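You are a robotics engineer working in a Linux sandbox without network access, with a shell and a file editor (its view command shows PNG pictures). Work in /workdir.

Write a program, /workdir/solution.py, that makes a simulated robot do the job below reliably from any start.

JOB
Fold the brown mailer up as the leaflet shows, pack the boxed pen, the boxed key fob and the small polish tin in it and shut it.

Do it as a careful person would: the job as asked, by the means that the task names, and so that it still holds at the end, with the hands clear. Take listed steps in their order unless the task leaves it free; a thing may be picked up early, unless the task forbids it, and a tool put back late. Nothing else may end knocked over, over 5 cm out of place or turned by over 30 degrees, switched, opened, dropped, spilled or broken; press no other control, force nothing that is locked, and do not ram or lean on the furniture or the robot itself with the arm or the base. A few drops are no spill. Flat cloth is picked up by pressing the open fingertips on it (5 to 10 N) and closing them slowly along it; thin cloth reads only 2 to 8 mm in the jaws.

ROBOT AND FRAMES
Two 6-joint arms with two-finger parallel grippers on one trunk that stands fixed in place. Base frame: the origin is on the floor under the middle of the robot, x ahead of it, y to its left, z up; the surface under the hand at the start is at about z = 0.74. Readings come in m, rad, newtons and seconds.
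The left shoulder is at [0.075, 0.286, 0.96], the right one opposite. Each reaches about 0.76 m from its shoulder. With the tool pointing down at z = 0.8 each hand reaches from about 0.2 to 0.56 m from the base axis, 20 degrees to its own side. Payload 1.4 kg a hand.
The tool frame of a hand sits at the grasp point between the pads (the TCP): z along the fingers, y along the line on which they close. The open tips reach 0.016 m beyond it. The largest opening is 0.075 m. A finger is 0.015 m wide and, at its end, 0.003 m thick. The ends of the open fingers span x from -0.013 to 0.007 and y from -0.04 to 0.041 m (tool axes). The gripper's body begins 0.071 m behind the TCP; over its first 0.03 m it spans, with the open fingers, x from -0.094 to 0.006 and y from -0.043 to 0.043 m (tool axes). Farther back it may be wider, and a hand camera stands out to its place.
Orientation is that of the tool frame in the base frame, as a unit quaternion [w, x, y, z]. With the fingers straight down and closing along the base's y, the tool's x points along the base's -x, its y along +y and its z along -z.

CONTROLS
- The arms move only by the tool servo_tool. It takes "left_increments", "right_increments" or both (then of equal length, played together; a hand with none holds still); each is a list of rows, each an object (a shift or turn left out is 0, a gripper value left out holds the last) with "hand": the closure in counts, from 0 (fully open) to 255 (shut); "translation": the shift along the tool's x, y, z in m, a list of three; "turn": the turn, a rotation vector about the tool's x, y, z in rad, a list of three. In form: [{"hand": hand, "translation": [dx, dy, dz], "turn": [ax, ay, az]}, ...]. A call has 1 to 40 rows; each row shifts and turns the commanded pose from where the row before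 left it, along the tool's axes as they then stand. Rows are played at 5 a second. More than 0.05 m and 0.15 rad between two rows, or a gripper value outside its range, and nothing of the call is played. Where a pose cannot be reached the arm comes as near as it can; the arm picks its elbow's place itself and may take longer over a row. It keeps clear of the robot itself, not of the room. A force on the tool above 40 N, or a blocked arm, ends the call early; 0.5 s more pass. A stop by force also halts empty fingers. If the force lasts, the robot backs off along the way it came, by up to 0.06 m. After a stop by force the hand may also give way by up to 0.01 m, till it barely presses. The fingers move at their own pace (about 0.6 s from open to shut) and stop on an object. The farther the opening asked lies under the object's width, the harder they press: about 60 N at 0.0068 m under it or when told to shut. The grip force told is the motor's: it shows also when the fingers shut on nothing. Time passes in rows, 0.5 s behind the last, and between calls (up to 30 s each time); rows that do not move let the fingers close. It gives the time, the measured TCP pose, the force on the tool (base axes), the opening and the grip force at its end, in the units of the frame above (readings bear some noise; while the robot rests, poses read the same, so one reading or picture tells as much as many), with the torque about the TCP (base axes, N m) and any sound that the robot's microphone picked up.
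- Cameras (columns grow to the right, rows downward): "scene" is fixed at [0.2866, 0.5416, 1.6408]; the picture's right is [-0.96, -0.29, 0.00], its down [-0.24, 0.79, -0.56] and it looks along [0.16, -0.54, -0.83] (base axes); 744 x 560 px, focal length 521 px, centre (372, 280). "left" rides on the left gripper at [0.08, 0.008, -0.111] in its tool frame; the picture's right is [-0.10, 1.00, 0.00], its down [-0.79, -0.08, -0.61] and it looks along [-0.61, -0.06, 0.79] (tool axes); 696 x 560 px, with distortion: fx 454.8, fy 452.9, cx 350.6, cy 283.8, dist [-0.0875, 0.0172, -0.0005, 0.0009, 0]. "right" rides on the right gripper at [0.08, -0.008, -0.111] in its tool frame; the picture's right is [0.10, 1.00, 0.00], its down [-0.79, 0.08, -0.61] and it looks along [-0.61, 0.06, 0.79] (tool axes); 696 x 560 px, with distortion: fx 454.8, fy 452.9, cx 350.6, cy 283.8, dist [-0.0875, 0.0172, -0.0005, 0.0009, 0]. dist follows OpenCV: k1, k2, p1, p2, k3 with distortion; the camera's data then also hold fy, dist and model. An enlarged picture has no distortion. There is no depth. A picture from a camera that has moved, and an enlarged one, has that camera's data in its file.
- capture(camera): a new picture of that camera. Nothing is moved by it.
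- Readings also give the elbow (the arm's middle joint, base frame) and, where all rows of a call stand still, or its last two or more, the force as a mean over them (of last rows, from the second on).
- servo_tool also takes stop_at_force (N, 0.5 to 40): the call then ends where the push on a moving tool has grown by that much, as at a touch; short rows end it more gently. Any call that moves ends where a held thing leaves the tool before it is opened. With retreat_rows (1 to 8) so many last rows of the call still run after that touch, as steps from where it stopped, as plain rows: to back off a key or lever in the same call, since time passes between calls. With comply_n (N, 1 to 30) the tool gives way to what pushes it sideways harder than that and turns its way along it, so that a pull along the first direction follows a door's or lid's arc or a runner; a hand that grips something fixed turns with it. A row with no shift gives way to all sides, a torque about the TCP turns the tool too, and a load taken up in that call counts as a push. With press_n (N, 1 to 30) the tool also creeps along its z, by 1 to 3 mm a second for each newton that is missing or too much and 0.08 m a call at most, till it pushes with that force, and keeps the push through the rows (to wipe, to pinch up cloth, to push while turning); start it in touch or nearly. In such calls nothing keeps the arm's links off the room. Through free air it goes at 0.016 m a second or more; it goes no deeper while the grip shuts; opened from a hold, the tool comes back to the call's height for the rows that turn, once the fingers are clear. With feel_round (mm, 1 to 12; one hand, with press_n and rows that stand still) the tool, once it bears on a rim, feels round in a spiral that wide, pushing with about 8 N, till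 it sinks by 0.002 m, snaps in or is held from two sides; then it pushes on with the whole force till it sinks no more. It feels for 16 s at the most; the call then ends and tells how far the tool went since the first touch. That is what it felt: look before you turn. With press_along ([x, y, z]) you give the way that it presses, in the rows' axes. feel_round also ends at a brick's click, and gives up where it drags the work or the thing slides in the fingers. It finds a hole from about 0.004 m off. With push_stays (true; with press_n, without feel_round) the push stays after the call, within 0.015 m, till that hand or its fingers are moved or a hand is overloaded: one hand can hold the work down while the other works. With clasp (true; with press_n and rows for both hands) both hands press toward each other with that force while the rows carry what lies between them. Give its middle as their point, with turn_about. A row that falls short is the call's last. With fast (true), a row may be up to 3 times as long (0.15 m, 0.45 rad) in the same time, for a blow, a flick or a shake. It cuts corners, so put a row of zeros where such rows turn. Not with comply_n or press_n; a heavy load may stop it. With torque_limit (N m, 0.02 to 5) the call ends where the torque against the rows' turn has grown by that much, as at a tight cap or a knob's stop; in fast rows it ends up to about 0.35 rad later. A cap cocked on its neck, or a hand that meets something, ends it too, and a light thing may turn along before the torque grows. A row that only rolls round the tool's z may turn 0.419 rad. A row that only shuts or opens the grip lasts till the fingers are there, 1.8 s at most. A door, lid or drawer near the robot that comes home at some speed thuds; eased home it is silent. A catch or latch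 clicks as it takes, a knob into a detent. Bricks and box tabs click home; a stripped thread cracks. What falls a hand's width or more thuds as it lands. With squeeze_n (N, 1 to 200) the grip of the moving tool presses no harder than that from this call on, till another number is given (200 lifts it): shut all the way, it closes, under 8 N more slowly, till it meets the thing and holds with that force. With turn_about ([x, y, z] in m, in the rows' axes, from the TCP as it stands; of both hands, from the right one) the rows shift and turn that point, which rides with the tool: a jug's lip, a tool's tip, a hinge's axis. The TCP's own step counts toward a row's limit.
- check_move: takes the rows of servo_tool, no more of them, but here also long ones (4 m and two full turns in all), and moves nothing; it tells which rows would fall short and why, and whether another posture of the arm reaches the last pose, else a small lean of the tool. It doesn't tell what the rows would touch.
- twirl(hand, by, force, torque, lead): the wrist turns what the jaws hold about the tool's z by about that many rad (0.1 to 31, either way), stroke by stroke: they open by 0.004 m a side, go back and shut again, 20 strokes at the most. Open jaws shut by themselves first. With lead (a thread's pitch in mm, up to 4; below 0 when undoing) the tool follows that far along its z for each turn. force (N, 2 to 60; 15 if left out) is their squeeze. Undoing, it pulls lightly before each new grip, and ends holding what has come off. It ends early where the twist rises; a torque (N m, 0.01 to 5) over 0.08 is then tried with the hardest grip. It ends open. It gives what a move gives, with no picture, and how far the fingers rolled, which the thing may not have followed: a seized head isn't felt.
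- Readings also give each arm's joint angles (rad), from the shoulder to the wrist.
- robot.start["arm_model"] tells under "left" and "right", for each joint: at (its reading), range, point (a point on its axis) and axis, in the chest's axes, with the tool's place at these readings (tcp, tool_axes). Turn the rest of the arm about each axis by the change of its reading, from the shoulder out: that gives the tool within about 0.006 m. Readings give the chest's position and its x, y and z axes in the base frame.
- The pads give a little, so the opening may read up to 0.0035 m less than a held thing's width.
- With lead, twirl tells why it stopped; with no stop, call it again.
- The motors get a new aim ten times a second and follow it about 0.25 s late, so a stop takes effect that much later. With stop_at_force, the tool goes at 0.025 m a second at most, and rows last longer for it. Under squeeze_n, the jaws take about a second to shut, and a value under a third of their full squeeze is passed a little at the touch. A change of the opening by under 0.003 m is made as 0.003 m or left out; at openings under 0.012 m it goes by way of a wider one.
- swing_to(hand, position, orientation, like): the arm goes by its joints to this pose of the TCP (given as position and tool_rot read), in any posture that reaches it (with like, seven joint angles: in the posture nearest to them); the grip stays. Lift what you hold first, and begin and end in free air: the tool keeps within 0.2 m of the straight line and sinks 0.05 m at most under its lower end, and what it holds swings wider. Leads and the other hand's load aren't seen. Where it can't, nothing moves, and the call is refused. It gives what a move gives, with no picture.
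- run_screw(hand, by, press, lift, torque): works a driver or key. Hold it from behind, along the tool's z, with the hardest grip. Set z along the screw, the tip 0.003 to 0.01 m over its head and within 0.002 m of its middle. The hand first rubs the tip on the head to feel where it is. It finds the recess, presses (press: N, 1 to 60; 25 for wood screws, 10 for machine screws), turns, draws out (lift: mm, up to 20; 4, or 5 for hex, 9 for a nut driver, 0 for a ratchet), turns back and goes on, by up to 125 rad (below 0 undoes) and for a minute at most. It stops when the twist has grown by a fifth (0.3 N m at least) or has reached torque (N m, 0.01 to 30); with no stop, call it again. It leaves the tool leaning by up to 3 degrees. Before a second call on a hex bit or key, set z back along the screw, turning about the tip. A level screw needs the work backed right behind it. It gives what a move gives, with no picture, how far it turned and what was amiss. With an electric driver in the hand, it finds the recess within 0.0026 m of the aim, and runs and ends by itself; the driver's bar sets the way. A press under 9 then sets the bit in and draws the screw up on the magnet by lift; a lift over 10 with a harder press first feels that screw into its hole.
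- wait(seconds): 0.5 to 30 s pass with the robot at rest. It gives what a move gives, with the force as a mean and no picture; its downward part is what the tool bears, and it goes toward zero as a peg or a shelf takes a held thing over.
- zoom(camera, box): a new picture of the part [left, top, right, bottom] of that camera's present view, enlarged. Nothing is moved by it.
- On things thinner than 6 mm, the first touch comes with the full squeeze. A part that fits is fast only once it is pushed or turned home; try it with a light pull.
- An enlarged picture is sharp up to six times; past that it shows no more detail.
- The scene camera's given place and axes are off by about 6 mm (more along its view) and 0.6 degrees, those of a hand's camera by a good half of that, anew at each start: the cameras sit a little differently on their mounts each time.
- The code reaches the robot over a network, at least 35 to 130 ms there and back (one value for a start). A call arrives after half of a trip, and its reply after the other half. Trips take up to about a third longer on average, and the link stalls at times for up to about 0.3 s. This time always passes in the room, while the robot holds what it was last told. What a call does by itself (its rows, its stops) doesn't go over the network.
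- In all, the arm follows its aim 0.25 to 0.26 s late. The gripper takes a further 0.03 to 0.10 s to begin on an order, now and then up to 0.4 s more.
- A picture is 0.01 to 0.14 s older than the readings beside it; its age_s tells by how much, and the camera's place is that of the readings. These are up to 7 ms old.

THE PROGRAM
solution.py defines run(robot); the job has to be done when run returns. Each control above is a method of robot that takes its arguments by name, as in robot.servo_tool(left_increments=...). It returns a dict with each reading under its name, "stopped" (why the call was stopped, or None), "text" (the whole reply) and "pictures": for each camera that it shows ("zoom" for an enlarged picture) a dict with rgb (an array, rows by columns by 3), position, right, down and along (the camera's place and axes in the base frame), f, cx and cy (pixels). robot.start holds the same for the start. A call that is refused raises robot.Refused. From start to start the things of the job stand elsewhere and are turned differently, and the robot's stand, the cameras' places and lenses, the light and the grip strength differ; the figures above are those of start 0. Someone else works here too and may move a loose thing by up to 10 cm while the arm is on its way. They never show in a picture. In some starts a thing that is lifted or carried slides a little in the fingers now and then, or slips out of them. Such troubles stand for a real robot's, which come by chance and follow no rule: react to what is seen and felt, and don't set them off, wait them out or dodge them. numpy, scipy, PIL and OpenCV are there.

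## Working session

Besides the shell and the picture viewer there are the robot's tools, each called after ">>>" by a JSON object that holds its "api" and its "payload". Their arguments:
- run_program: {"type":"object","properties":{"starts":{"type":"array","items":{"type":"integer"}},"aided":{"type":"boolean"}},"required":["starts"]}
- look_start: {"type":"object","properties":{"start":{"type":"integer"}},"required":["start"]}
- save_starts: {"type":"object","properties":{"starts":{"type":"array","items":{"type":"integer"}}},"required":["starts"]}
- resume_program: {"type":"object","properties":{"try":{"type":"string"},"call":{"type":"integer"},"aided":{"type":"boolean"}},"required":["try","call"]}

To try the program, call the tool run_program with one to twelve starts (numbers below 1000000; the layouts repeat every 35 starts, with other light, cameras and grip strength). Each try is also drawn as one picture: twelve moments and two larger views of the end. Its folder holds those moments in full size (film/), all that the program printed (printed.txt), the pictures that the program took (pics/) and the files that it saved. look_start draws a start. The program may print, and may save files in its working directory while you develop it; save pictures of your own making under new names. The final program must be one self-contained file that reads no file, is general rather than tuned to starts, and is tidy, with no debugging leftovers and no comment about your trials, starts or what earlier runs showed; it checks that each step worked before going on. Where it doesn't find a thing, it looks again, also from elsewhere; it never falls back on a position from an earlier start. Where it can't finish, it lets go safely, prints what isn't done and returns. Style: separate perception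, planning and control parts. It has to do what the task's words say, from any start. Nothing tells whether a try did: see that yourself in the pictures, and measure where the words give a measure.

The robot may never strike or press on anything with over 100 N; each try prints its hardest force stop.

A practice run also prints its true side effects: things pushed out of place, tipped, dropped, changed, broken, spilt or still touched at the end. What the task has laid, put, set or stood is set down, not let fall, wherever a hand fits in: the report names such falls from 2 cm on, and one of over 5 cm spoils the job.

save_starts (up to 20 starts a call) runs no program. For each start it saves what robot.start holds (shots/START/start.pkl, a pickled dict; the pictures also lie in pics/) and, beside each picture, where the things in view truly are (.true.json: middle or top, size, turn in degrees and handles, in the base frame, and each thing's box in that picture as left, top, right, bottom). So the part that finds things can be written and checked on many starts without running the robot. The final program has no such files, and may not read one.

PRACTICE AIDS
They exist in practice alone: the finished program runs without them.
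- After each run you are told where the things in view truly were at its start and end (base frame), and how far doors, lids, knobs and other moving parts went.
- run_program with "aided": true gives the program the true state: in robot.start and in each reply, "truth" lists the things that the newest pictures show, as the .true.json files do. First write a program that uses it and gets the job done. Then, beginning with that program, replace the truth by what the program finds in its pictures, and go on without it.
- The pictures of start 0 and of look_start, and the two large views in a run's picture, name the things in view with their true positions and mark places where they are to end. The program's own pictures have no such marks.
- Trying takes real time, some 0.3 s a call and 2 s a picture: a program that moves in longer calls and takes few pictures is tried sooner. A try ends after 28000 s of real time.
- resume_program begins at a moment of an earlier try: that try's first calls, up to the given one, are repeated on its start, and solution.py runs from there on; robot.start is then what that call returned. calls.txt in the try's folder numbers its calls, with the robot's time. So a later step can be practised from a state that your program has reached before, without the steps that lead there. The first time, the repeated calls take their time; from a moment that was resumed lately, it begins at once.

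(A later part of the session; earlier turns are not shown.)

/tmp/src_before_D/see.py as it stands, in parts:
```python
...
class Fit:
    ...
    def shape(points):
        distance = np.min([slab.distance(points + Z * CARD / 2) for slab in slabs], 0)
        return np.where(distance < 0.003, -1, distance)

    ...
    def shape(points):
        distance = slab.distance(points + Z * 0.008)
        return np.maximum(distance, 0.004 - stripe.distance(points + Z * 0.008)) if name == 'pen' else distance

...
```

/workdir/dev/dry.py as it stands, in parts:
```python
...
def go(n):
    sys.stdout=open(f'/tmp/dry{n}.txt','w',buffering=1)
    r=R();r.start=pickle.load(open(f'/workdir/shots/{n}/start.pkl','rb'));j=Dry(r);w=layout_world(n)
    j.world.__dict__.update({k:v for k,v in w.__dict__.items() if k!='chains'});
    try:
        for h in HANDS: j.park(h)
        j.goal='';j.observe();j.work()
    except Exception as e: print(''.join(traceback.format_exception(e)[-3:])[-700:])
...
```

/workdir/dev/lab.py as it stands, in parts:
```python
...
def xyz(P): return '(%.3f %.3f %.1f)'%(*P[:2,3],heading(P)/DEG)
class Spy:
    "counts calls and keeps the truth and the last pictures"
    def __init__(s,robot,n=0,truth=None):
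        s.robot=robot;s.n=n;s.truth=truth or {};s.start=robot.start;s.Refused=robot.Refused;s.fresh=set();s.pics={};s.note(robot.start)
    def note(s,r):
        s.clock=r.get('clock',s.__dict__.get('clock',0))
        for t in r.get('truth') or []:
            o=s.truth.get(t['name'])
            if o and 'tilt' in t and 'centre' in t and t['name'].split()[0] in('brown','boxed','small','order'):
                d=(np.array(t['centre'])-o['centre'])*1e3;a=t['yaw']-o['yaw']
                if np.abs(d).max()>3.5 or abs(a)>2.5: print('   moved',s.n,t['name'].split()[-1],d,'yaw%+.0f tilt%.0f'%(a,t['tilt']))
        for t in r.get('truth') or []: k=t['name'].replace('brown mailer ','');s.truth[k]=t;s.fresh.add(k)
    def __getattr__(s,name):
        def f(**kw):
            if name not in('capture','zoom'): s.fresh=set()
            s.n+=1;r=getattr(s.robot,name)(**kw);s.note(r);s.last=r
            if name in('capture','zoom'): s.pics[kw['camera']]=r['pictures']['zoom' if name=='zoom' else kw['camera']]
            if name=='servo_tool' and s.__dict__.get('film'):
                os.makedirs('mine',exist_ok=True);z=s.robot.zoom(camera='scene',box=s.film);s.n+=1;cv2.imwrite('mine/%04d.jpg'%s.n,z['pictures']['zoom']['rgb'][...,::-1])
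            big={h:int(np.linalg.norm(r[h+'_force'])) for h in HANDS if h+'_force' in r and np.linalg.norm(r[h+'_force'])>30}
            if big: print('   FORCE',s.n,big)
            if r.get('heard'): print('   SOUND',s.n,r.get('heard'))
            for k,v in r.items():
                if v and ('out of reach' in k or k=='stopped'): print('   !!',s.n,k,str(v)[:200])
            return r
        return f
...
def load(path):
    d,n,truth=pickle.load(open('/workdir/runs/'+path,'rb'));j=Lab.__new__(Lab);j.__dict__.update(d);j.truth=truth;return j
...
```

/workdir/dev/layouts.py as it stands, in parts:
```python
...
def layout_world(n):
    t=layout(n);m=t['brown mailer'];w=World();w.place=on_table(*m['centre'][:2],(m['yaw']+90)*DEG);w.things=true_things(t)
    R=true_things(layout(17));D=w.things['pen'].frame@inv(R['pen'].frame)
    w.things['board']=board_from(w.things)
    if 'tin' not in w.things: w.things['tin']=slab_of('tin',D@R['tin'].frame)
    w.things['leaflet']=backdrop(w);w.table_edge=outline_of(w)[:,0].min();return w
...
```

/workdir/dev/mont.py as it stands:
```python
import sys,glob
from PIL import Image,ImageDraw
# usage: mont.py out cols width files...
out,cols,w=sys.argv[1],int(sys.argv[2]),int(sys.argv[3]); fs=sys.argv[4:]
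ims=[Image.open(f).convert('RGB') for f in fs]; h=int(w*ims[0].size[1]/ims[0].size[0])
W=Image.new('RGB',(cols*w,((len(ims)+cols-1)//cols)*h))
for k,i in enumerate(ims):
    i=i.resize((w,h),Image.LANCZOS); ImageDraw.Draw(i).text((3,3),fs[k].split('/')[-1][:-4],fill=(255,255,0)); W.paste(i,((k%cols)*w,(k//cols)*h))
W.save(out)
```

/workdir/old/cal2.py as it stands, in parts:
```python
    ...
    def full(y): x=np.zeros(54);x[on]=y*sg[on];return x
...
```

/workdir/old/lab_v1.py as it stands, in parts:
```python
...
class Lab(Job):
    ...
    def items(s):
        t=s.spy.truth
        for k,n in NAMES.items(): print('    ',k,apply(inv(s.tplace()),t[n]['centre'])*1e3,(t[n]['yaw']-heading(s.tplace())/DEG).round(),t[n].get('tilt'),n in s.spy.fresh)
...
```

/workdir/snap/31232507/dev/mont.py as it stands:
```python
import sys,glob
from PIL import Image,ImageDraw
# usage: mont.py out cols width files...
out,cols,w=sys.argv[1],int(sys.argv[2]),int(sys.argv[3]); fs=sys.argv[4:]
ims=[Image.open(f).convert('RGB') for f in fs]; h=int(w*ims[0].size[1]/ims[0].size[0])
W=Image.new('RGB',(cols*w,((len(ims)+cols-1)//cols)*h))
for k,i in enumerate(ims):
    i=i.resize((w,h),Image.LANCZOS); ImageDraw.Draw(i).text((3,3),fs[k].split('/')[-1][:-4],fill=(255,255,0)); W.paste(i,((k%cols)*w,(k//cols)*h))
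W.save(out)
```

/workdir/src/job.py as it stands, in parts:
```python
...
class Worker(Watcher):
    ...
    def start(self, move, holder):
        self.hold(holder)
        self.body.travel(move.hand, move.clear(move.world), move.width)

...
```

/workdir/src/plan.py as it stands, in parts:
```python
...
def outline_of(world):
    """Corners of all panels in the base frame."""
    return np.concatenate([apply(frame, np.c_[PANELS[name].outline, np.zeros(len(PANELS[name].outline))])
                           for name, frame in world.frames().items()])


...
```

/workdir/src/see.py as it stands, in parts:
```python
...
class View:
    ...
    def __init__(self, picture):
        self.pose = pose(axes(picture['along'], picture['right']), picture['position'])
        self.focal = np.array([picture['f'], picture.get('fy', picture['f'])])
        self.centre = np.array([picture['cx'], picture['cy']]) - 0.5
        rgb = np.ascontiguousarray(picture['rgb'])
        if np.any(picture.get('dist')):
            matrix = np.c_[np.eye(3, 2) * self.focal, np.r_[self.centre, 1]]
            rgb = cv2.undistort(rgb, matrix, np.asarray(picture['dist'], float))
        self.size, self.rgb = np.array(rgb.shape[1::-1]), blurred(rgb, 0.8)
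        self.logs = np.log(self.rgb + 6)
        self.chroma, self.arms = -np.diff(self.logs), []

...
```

```bash
cd /workdir; cat dev/layouts.py | head -30; python3 - <<'E'
import json,glob,sys
sys.path.insert(0,'/workdir/dev')
from lab import *
from layouts import layout_world
for n in range(23):
    T={}
    for f in glob.glob(f'shots/{n}/pics/*.true.json'):
        d=json.load(open(f));d=d if isinstance(d,list) else d.get('things',d)
        for t in d: T[t['name']]=t
    w=layout_world(n);o=outline_of(w);k=o[:,0].argmax()
    print(n,xyz(w.place),'far %.3f y %.2f'%tuple(o[k,:2]),[(k,np.round(v.get('centre',v.get('middle',v.get('top'))),3).tolist(),v.get('yaw'),v.get('size')) for k,v in T.items() if 'mailer' not in k and k.split()[0] not in('boxed','small','order')])
E
```

```text
import sys,json,glob
from lab import *
def layout(n):
    t={}
    for f in glob.glob(f'/workdir/shots/{n}/pics/*.true.json'):
        d=json.load(open(f));d=d if isinstance(d,list) else d.get('things',d)
        for e in d: t[e['name']]=e
    return t
NAMES={'pen':'boxed pen','fob':'boxed key fob','tin':'small polish tin'}
def true_things(t):
    T={k:slab_of(k,pose(rot(Z,t[n]['yaw']*DEG),np.array(t[n]['centre'])-[0,0,.008])) for k,n in NAMES.items() if n in t}
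    return T
def board_from(things):
    ref=layout(17);R=true_things(ref);b=ref['order board'];k='pen' if 'pen' in things else 'fob';D=things[k].frame@inv(R[k].frame)
    return Slab.block(D@on_table(*b['centre'][:2],b['yaw']*DEG),*BOARD)
def layout_world(n):
    t=layout(n);m=t['brown mailer'];w=World();w.place=on_table(*m['centre'][:2],(m['yaw']+90)*DEG);w.things=true_things(t)
    R=true_things(layout(17));D=w.things['pen'].frame@inv(R['pen'].frame)
    w.things['board']=board_from(w.things)
    if 'tin' not in w.things: w.things['tin']=slab_of('tin',D@R['tin'].frame)
    w.things['leaflet']=backdrop(w);w.table_edge=outline_of(w)[:,0].min();return w
if __name__=='__main__':
  for n in range(23):
    t=layout(n);m=t['brown mailer'];b=t.get('order board')
    w=World();w.place=on_table(*m['centre'][:2],(m['yaw']+90)*DEG)
    s='%2d m %.2f %.2f %3d far %.2f'%(n,*m['centre'][:2],m['yaw']+90,outline_of(w)[:,0].max())
    if b:
        C=apply(on_table(*b['centre'][:2],b['yaw']*DEG),[(x,y,0) for x in(-.065,.065) for y in(-.125,.125)]);k=C[:,1].argmax()
        s+='  board %.2f %.2f %4d  x %.2f..%.2f  leftmost %.2f %.2f'%(*b['centre'][:2],b['yaw'],C[:,0].min(),C[:,0].max(),*C[k,:2])
    print(s)
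0 (0.336 0.153 -17.0) far 0.658 y 0.13 []
1 (0.486 0.284 3.0) far 0.805 y 0.24 []
2 (0.329 0.157 19.0) far 0.650 y 0.19 []
3 (0.407 0.233 31.0) far 0.714 y 0.33 []
4 (0.362 0.264 12.0) far 0.685 y 0.26 []
5 (0.372 0.098 12.0) far 0.695 y 0.09 []
6 (0.377 0.265 -33.0) far 0.680 y 0.16 []
7 (0.442 0.236 -24.0) far 0.759 y 0.18 []
8 (0.414 0.236 -20.0) far 0.734 y 0.20 []
9 (0.389 0.125 27.0) far 0.702 y 0.20 []
10 (0.469 0.271 -14.0) far 0.792 y 0.27 []
11 (0.365 0.245 -8.0) far 0.687 y 0.26 []
12 (0.372 0.255 -31.0) far 0.679 y 0.16 []
13 (0.408 0.252 10.0) far 0.730 y 0.24 []
14 (0.384 0.244 16.0) far 0.706 y 0.26 []
15 (0.412 0.171 -20.0) far 0.732 y 0.13 []
16 (0.392 0.241 23.0) far 0.710 y 0.30 []
17 (0.341 0.090 21.0) far 0.661 y 0.13 []
18 (0.427 0.177 -21.0) far 0.747 y 0.13 []
19 (0.419 0.197 -25.0) far 0.735 y 0.13 []
20 (0.331 0.138 -35.0) far 0.631 y 0.03 []
21 (0.446 0.244 0.0) far 0.762 y 0.18 []
22 (0.362 0.382 -19.0) far 0.683 y 0.35 []
```

View /workdir/shots/2/pics/000_scene.png

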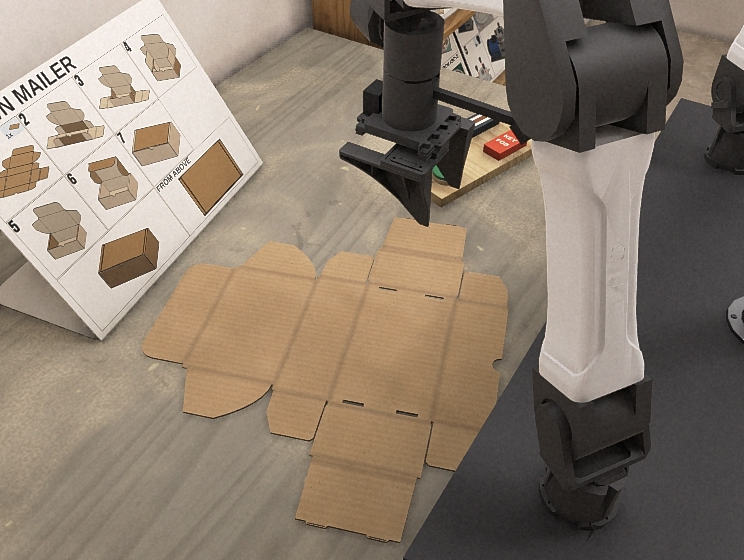

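```bash
cd /workdir; cat > /tmp/t3.py <<'E'
import sys,pickle;sys.path.insert(0,'/workdir/dev')
from lab import *
from layouts import layout_world
np.set_printoptions(precision=3)
for n in range(23):
    p=pickle.load(open(f'shots/{n}/start.pkl','rb'))['pictures']['scene'];rgb=p['rgb'].astype(np.float32)
    w=layout_world(n);far=outline_of(w)[:,0].max()
    xs=np.arange(0.55,0.95,.002);ys=np.arange(-.3,.6,.002);G=np.stack(np.meshgrid(xs,ys,indexing='ij'),-1);P=np.concatenate([G,np.full(G.shape[:2]+(1,),.742)],-1)-p['position']
    u=p['cx']+p['f']*(P@p['right'])/(P@p['along']);v=p['cy']+p['f']*(P@p['down'])/(P@p['along'])
    im=cv2.remap(p['rgb'],u.astype('f4'),v.astype('f4'),1)[::-1,::-1].copy()
    r=int((xs[-1]-far)/.002);im[r,::4]=(255,0,0)
    for k in range(1,4): im[r-25*k,::12]=(0,0,255)
    cv2.putText(im,str(n),(5,25),0,.9,(255,255,0),2);cv2.imwrite('/tmp/lf%02d.png'%n,im[...,::-1])
E
python3 /tmp/t3.py; python3 dev/mont.py /tmp/m.png 4 300 /tmp/lf*.png
```

```text
(no output)
```

View /tmp/m.png

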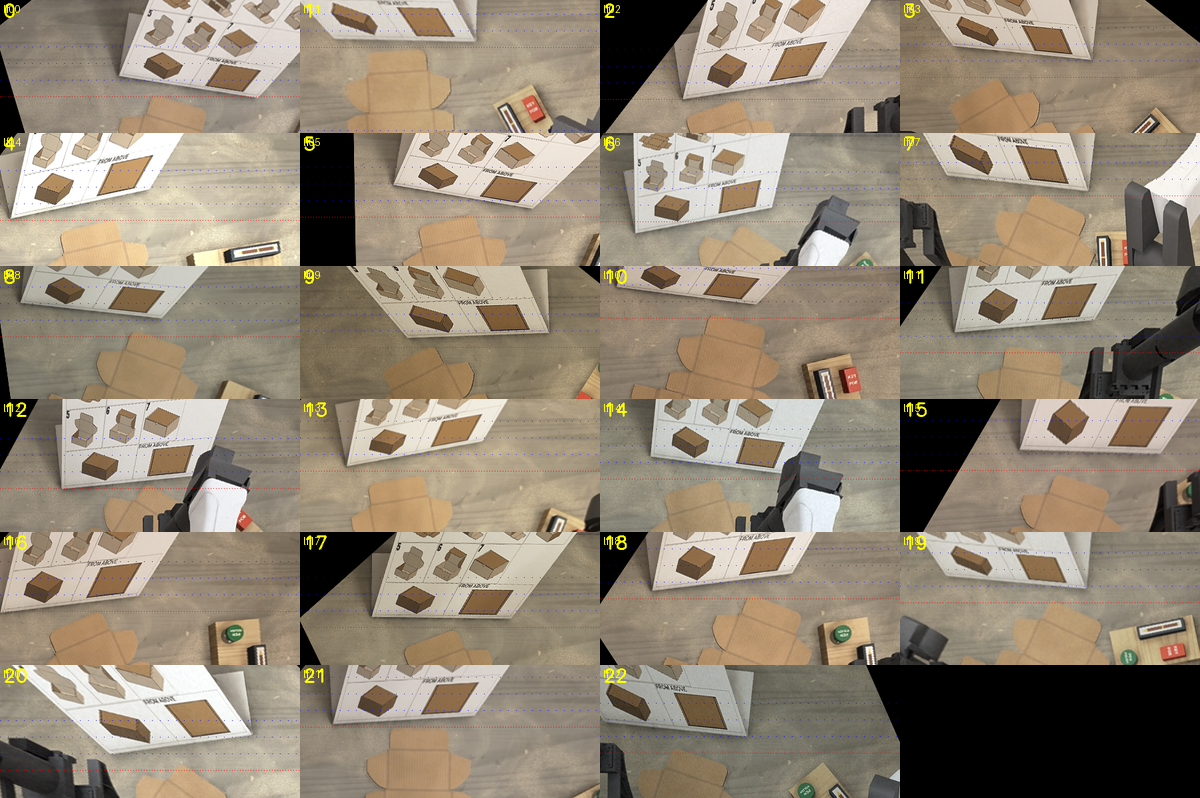

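```bash
cd /workdir; for a in "5 202 227" "9 179 206" "0 301 327" "17 336 363"; do set -- $a; awk "/^LOOK $2 /,/^LOOK $3 /" runs/094_start$1/log.txt | cut -c1-130 | grep -v -E "LOOK|confirm|PLAN"; done; for a in "9 418 499" ; do set -- $a; awk "/^LOOK $2 /,/^LOOK $3 /" runs/094_start$1/log.txt | cut -c1-130 | grep -v -E "LOOK|confirm|Press"; done
```

```text
    Hook left 150 z [ 4.8 -2.6 -8.4] x [ 1.3  9.7 -2.2] spot [-131.5  -75.     0. ] f0.00
    Press right 0 z [ 4.2  4.4 -7.9] x [-9.   1.  -4.2] spot [  20. -165.    3.] f0.00
  in 214 472s [ 0.1 -0.1  1.7] F[-0.   0.2 -0.1] k1.0 FW42 BW78
  stage 71 215 473s [ 1.   2.5 -2.4] F[0.2 0.6 3.6] k1.0 FW70 BW78
   moved 216 mailer [9. 4. 0.] yaw-3 tilt0
  stage 101 216 475s [-0.7  7.  -0.6] F[ 3.6 -1.4 -1.1] k1.0 FW93 BW78
  stage 131 217 476s [1.7 5.1 1.4] F[ 1.7 -0.6 -1.4] k1.0 FW127 BW78
   moved 218 mailer [10.  3.  0.] yaw-3 tilt0
  stage 150 218 478s [-15.5   5.1  -5.2] F[ 5.2 -0.6 -4.4] k1.0 FW139 BW77 LFE-4 RFE-5
  off 220 482s [ 0.6  0.3 -0.6] F[-1.1  0.6  1.5] k1.0 FW71 BW77
    Hook left 150 z [ 2.5 -2.6 -9.3] x [ 0.7  9.7 -2.5] spot [-131.5  -75.     0. ] f0.00
    Press right 0 z [ 4.2  4.4 -7.9] x [-9.   1.1 -4.2] spot [  20. -165.    3.] f0.00
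  in 191 432s [-0.7 -2.8  2.4] F[ 0.9 -0.2 -1.9] k1.0 FW43 BW78
  stage 73 192 433s [ 1.4 -1.5  1.2] F[ 4.  -0.7 -6.1] k1.0 FW75 BW78
  stage 103 193 435s [-3.8 -2.   2.7] F[ 4.3 -0.3 -3.2] k0.9 FW98 BW78
  stage 127 194 436s [-0.4 -2.1  3.1] F[ 3.2  0.1 -3.2] k1.1 FW125 BW78
  stage 150 195 438s [-4.  -2.6  9.8] F[ 5.  -1.  -9.6] k1.3 FW139 BW78 LFE-4 RFE-5
  settled 197 440s [-0.8 -1.7  4.7] F[  8.3  -1.8 -17.1] k2.2 FW145 BW78 LFE-15 RFE-15
  off 199 444s [-1.1  1.5 -1.7] F[-0.6  0.3  2.1] k2.2 FW78 BW78 LFE-5 RFE-5
    Hook left 150 z [ 2.6 -0.  -9.7] x [ 0. 10. -0.] spot [-131.5  -40.     0. ] f0.00
    Press right 0 z [ 1.5  5.9 -7.9] x [-9.5 -1.3 -2.8] spot [   0. -165.    3.] f0.00
  in 312 674s [ 1.3 -2.6  0.7] F[-0.5  0.5  1.1] k1.0 FW49 BW78
  stage 78 313 676s [ 2.3 -1.9  1.1] F[1.7 0.1 1. ] k1.0 FW80 BW78
  stage 108 314 677s [-0.8 -1.8  0.8] F[ 3.2  0.  -0.8] k0.9 FW106 BW78
  stage 132 315 679s [-0.9 -1.6  1.5] F[ 2.7  0.2 -2.2] k0.9 FW130 BW78
  stage 150 316 680s [-4.8 -1.8  7.7] F[ 4.7  0.4 -7.9] k1.1 FW140 BW78 LFE-5 RFE-6
  settled 318 682s [-1.7 -2.   3.7] F[  7.5   0.9 -11.8] k2.2 FW144 BW78 LFE-15 RFE-15
  off 320 686s [ 3.4 -0.2 -0.2] F[-1.1 -0.3  1.7] k2.2 FW78 BW78 LFE-4 RFE-4
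    Hook left 150 z [ 2.6  0.  -9.7] x [-0. 10.  0.] spot [-131.5  -40.     0. ] f0.00
    Press right 0 z [ 2.3  5.7 -7.9] x [-9.6 -0.  -2.8] spot [  20. -165.    3.] f0.00
  in 348 724s [-1.7 -0.1  3.3] F[ 0.9  0.5 -2.6] k1.0 FW46 BW76
  stage 76 349 726s [-1.7  0.8  2.7] F[ 2.7  0.3 -1. ] k1.0 FW73 BW76
  stage 106 350 728s [-0.7  1.2  4.2] F[ 3.6 -0.  -3. ] k1.0 FW102 BW76
  stage 130 351 729s [1.8 1.  4.9] F[ 2.3  0.2 -3.6] k1.1 FW126 BW76
  stage 150 352 730s [-1.6  0.4 10. ] F[ 3.7  0.1 -8.1] k1.3 FW139 BW76 LFE-4 RFE-5
  settled 354 732s [ 1.1 -0.2  5.4] F[  5.3  -0.3 -12.2] k2.2 FW143 BW76 LFE-12 RFE-12
  off 356 736s [-0.1 -0.5 -1.1] F[-1.  -0.1  3.1] k2.2 FW77 BW76
PLAN fold up the right wall 1.02
    Hook right 30 z [ 1.1  2.3 -9.7] x [-9.9  1.1 -0.8] spot [ -30. -249.    0.] f0.60
  in 435 923s [-5.2 -1.7  1.6] F[1.  3.8 1.2] k1.0 FW61 BW78
  stage 30 436 926s [ 1.7 25.8 -3.6] F[-0.  -0.5 -0.8] k1.0 FW61 BW78 RWT2
  off 438 929s [-3.   3.  -1.8] F[ 0.2 -1.4  5.5] k1.0 FW61 BW78 RWT2
PLAN fold up the right wall 1.02
    Hook right 30 z [ 1.1  2.3 -9.7] x [-9.9  1.1 -0.8] spot [ -30. -249.    0.] f0.60
  in 462 971s [-3.8 -1.3  1.6] F[1.  3.2 0.6] k1.0 FW61 BW78 RWT2
  stage 30 463 973s [-4.3 15.3 -2.6] F[ 0.3  0.8 -1. ] k1.0 FW61 BW78 ROW9 RWT40 RIW21
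  off 465 977s [0.7 3.3 0.1] F[ 0.3 -0.9  3.7] k1.0 FW61 BW78 RWT16 RIW7
PLAN fold up the right wall 0.95
    Hook right 76 z [ 3.4  4.7 -8.1] x [-9.4  1.7 -3. ] spot [ -30. -249.    0.] f0.15
  in 485 1013s [2.6 0.6 4. ] F[0.7 0.7 1.1] k1.0 FW61 BW78 RWT17 RIW8
  stage 17 486 1014s [1.9 4.7 0.7] F[-0.8 -1.   2.4] k1.0 FW61 BW78 ROW15 RWT30 RIW15
  stage 34 487 1016s [ 0.3  2.6 -2.7] F[-0.   0.6 -0.7] k0.7 FW61 BW78 ROW28 RWT32 RIW16
  stage 50 488 1018s [-0.3  2.6  4.2] F[0.1 0.3 0.5] k0.6 FW61 BW78 ROW45 RWT32 RIW15
  stage 63 489 1019s [-0.6  2.2  4.2] F[0.1 0.4 0.3] k0.5 FW61 BW78 ROW58 RWT31 RIW15
  stage 76 490 1021s [-0.8  0.6  4.1] F[-0.1  0.4  0.1] k0.5 FW61 BW77 ROW69 RWT30 RIW15
  off 492 1025s [-0.7  2.7 -1.2] F[-0.3 -1.1  1.4] k0.5 FW61 BW77 ROW31 RWT17 RIW8
```

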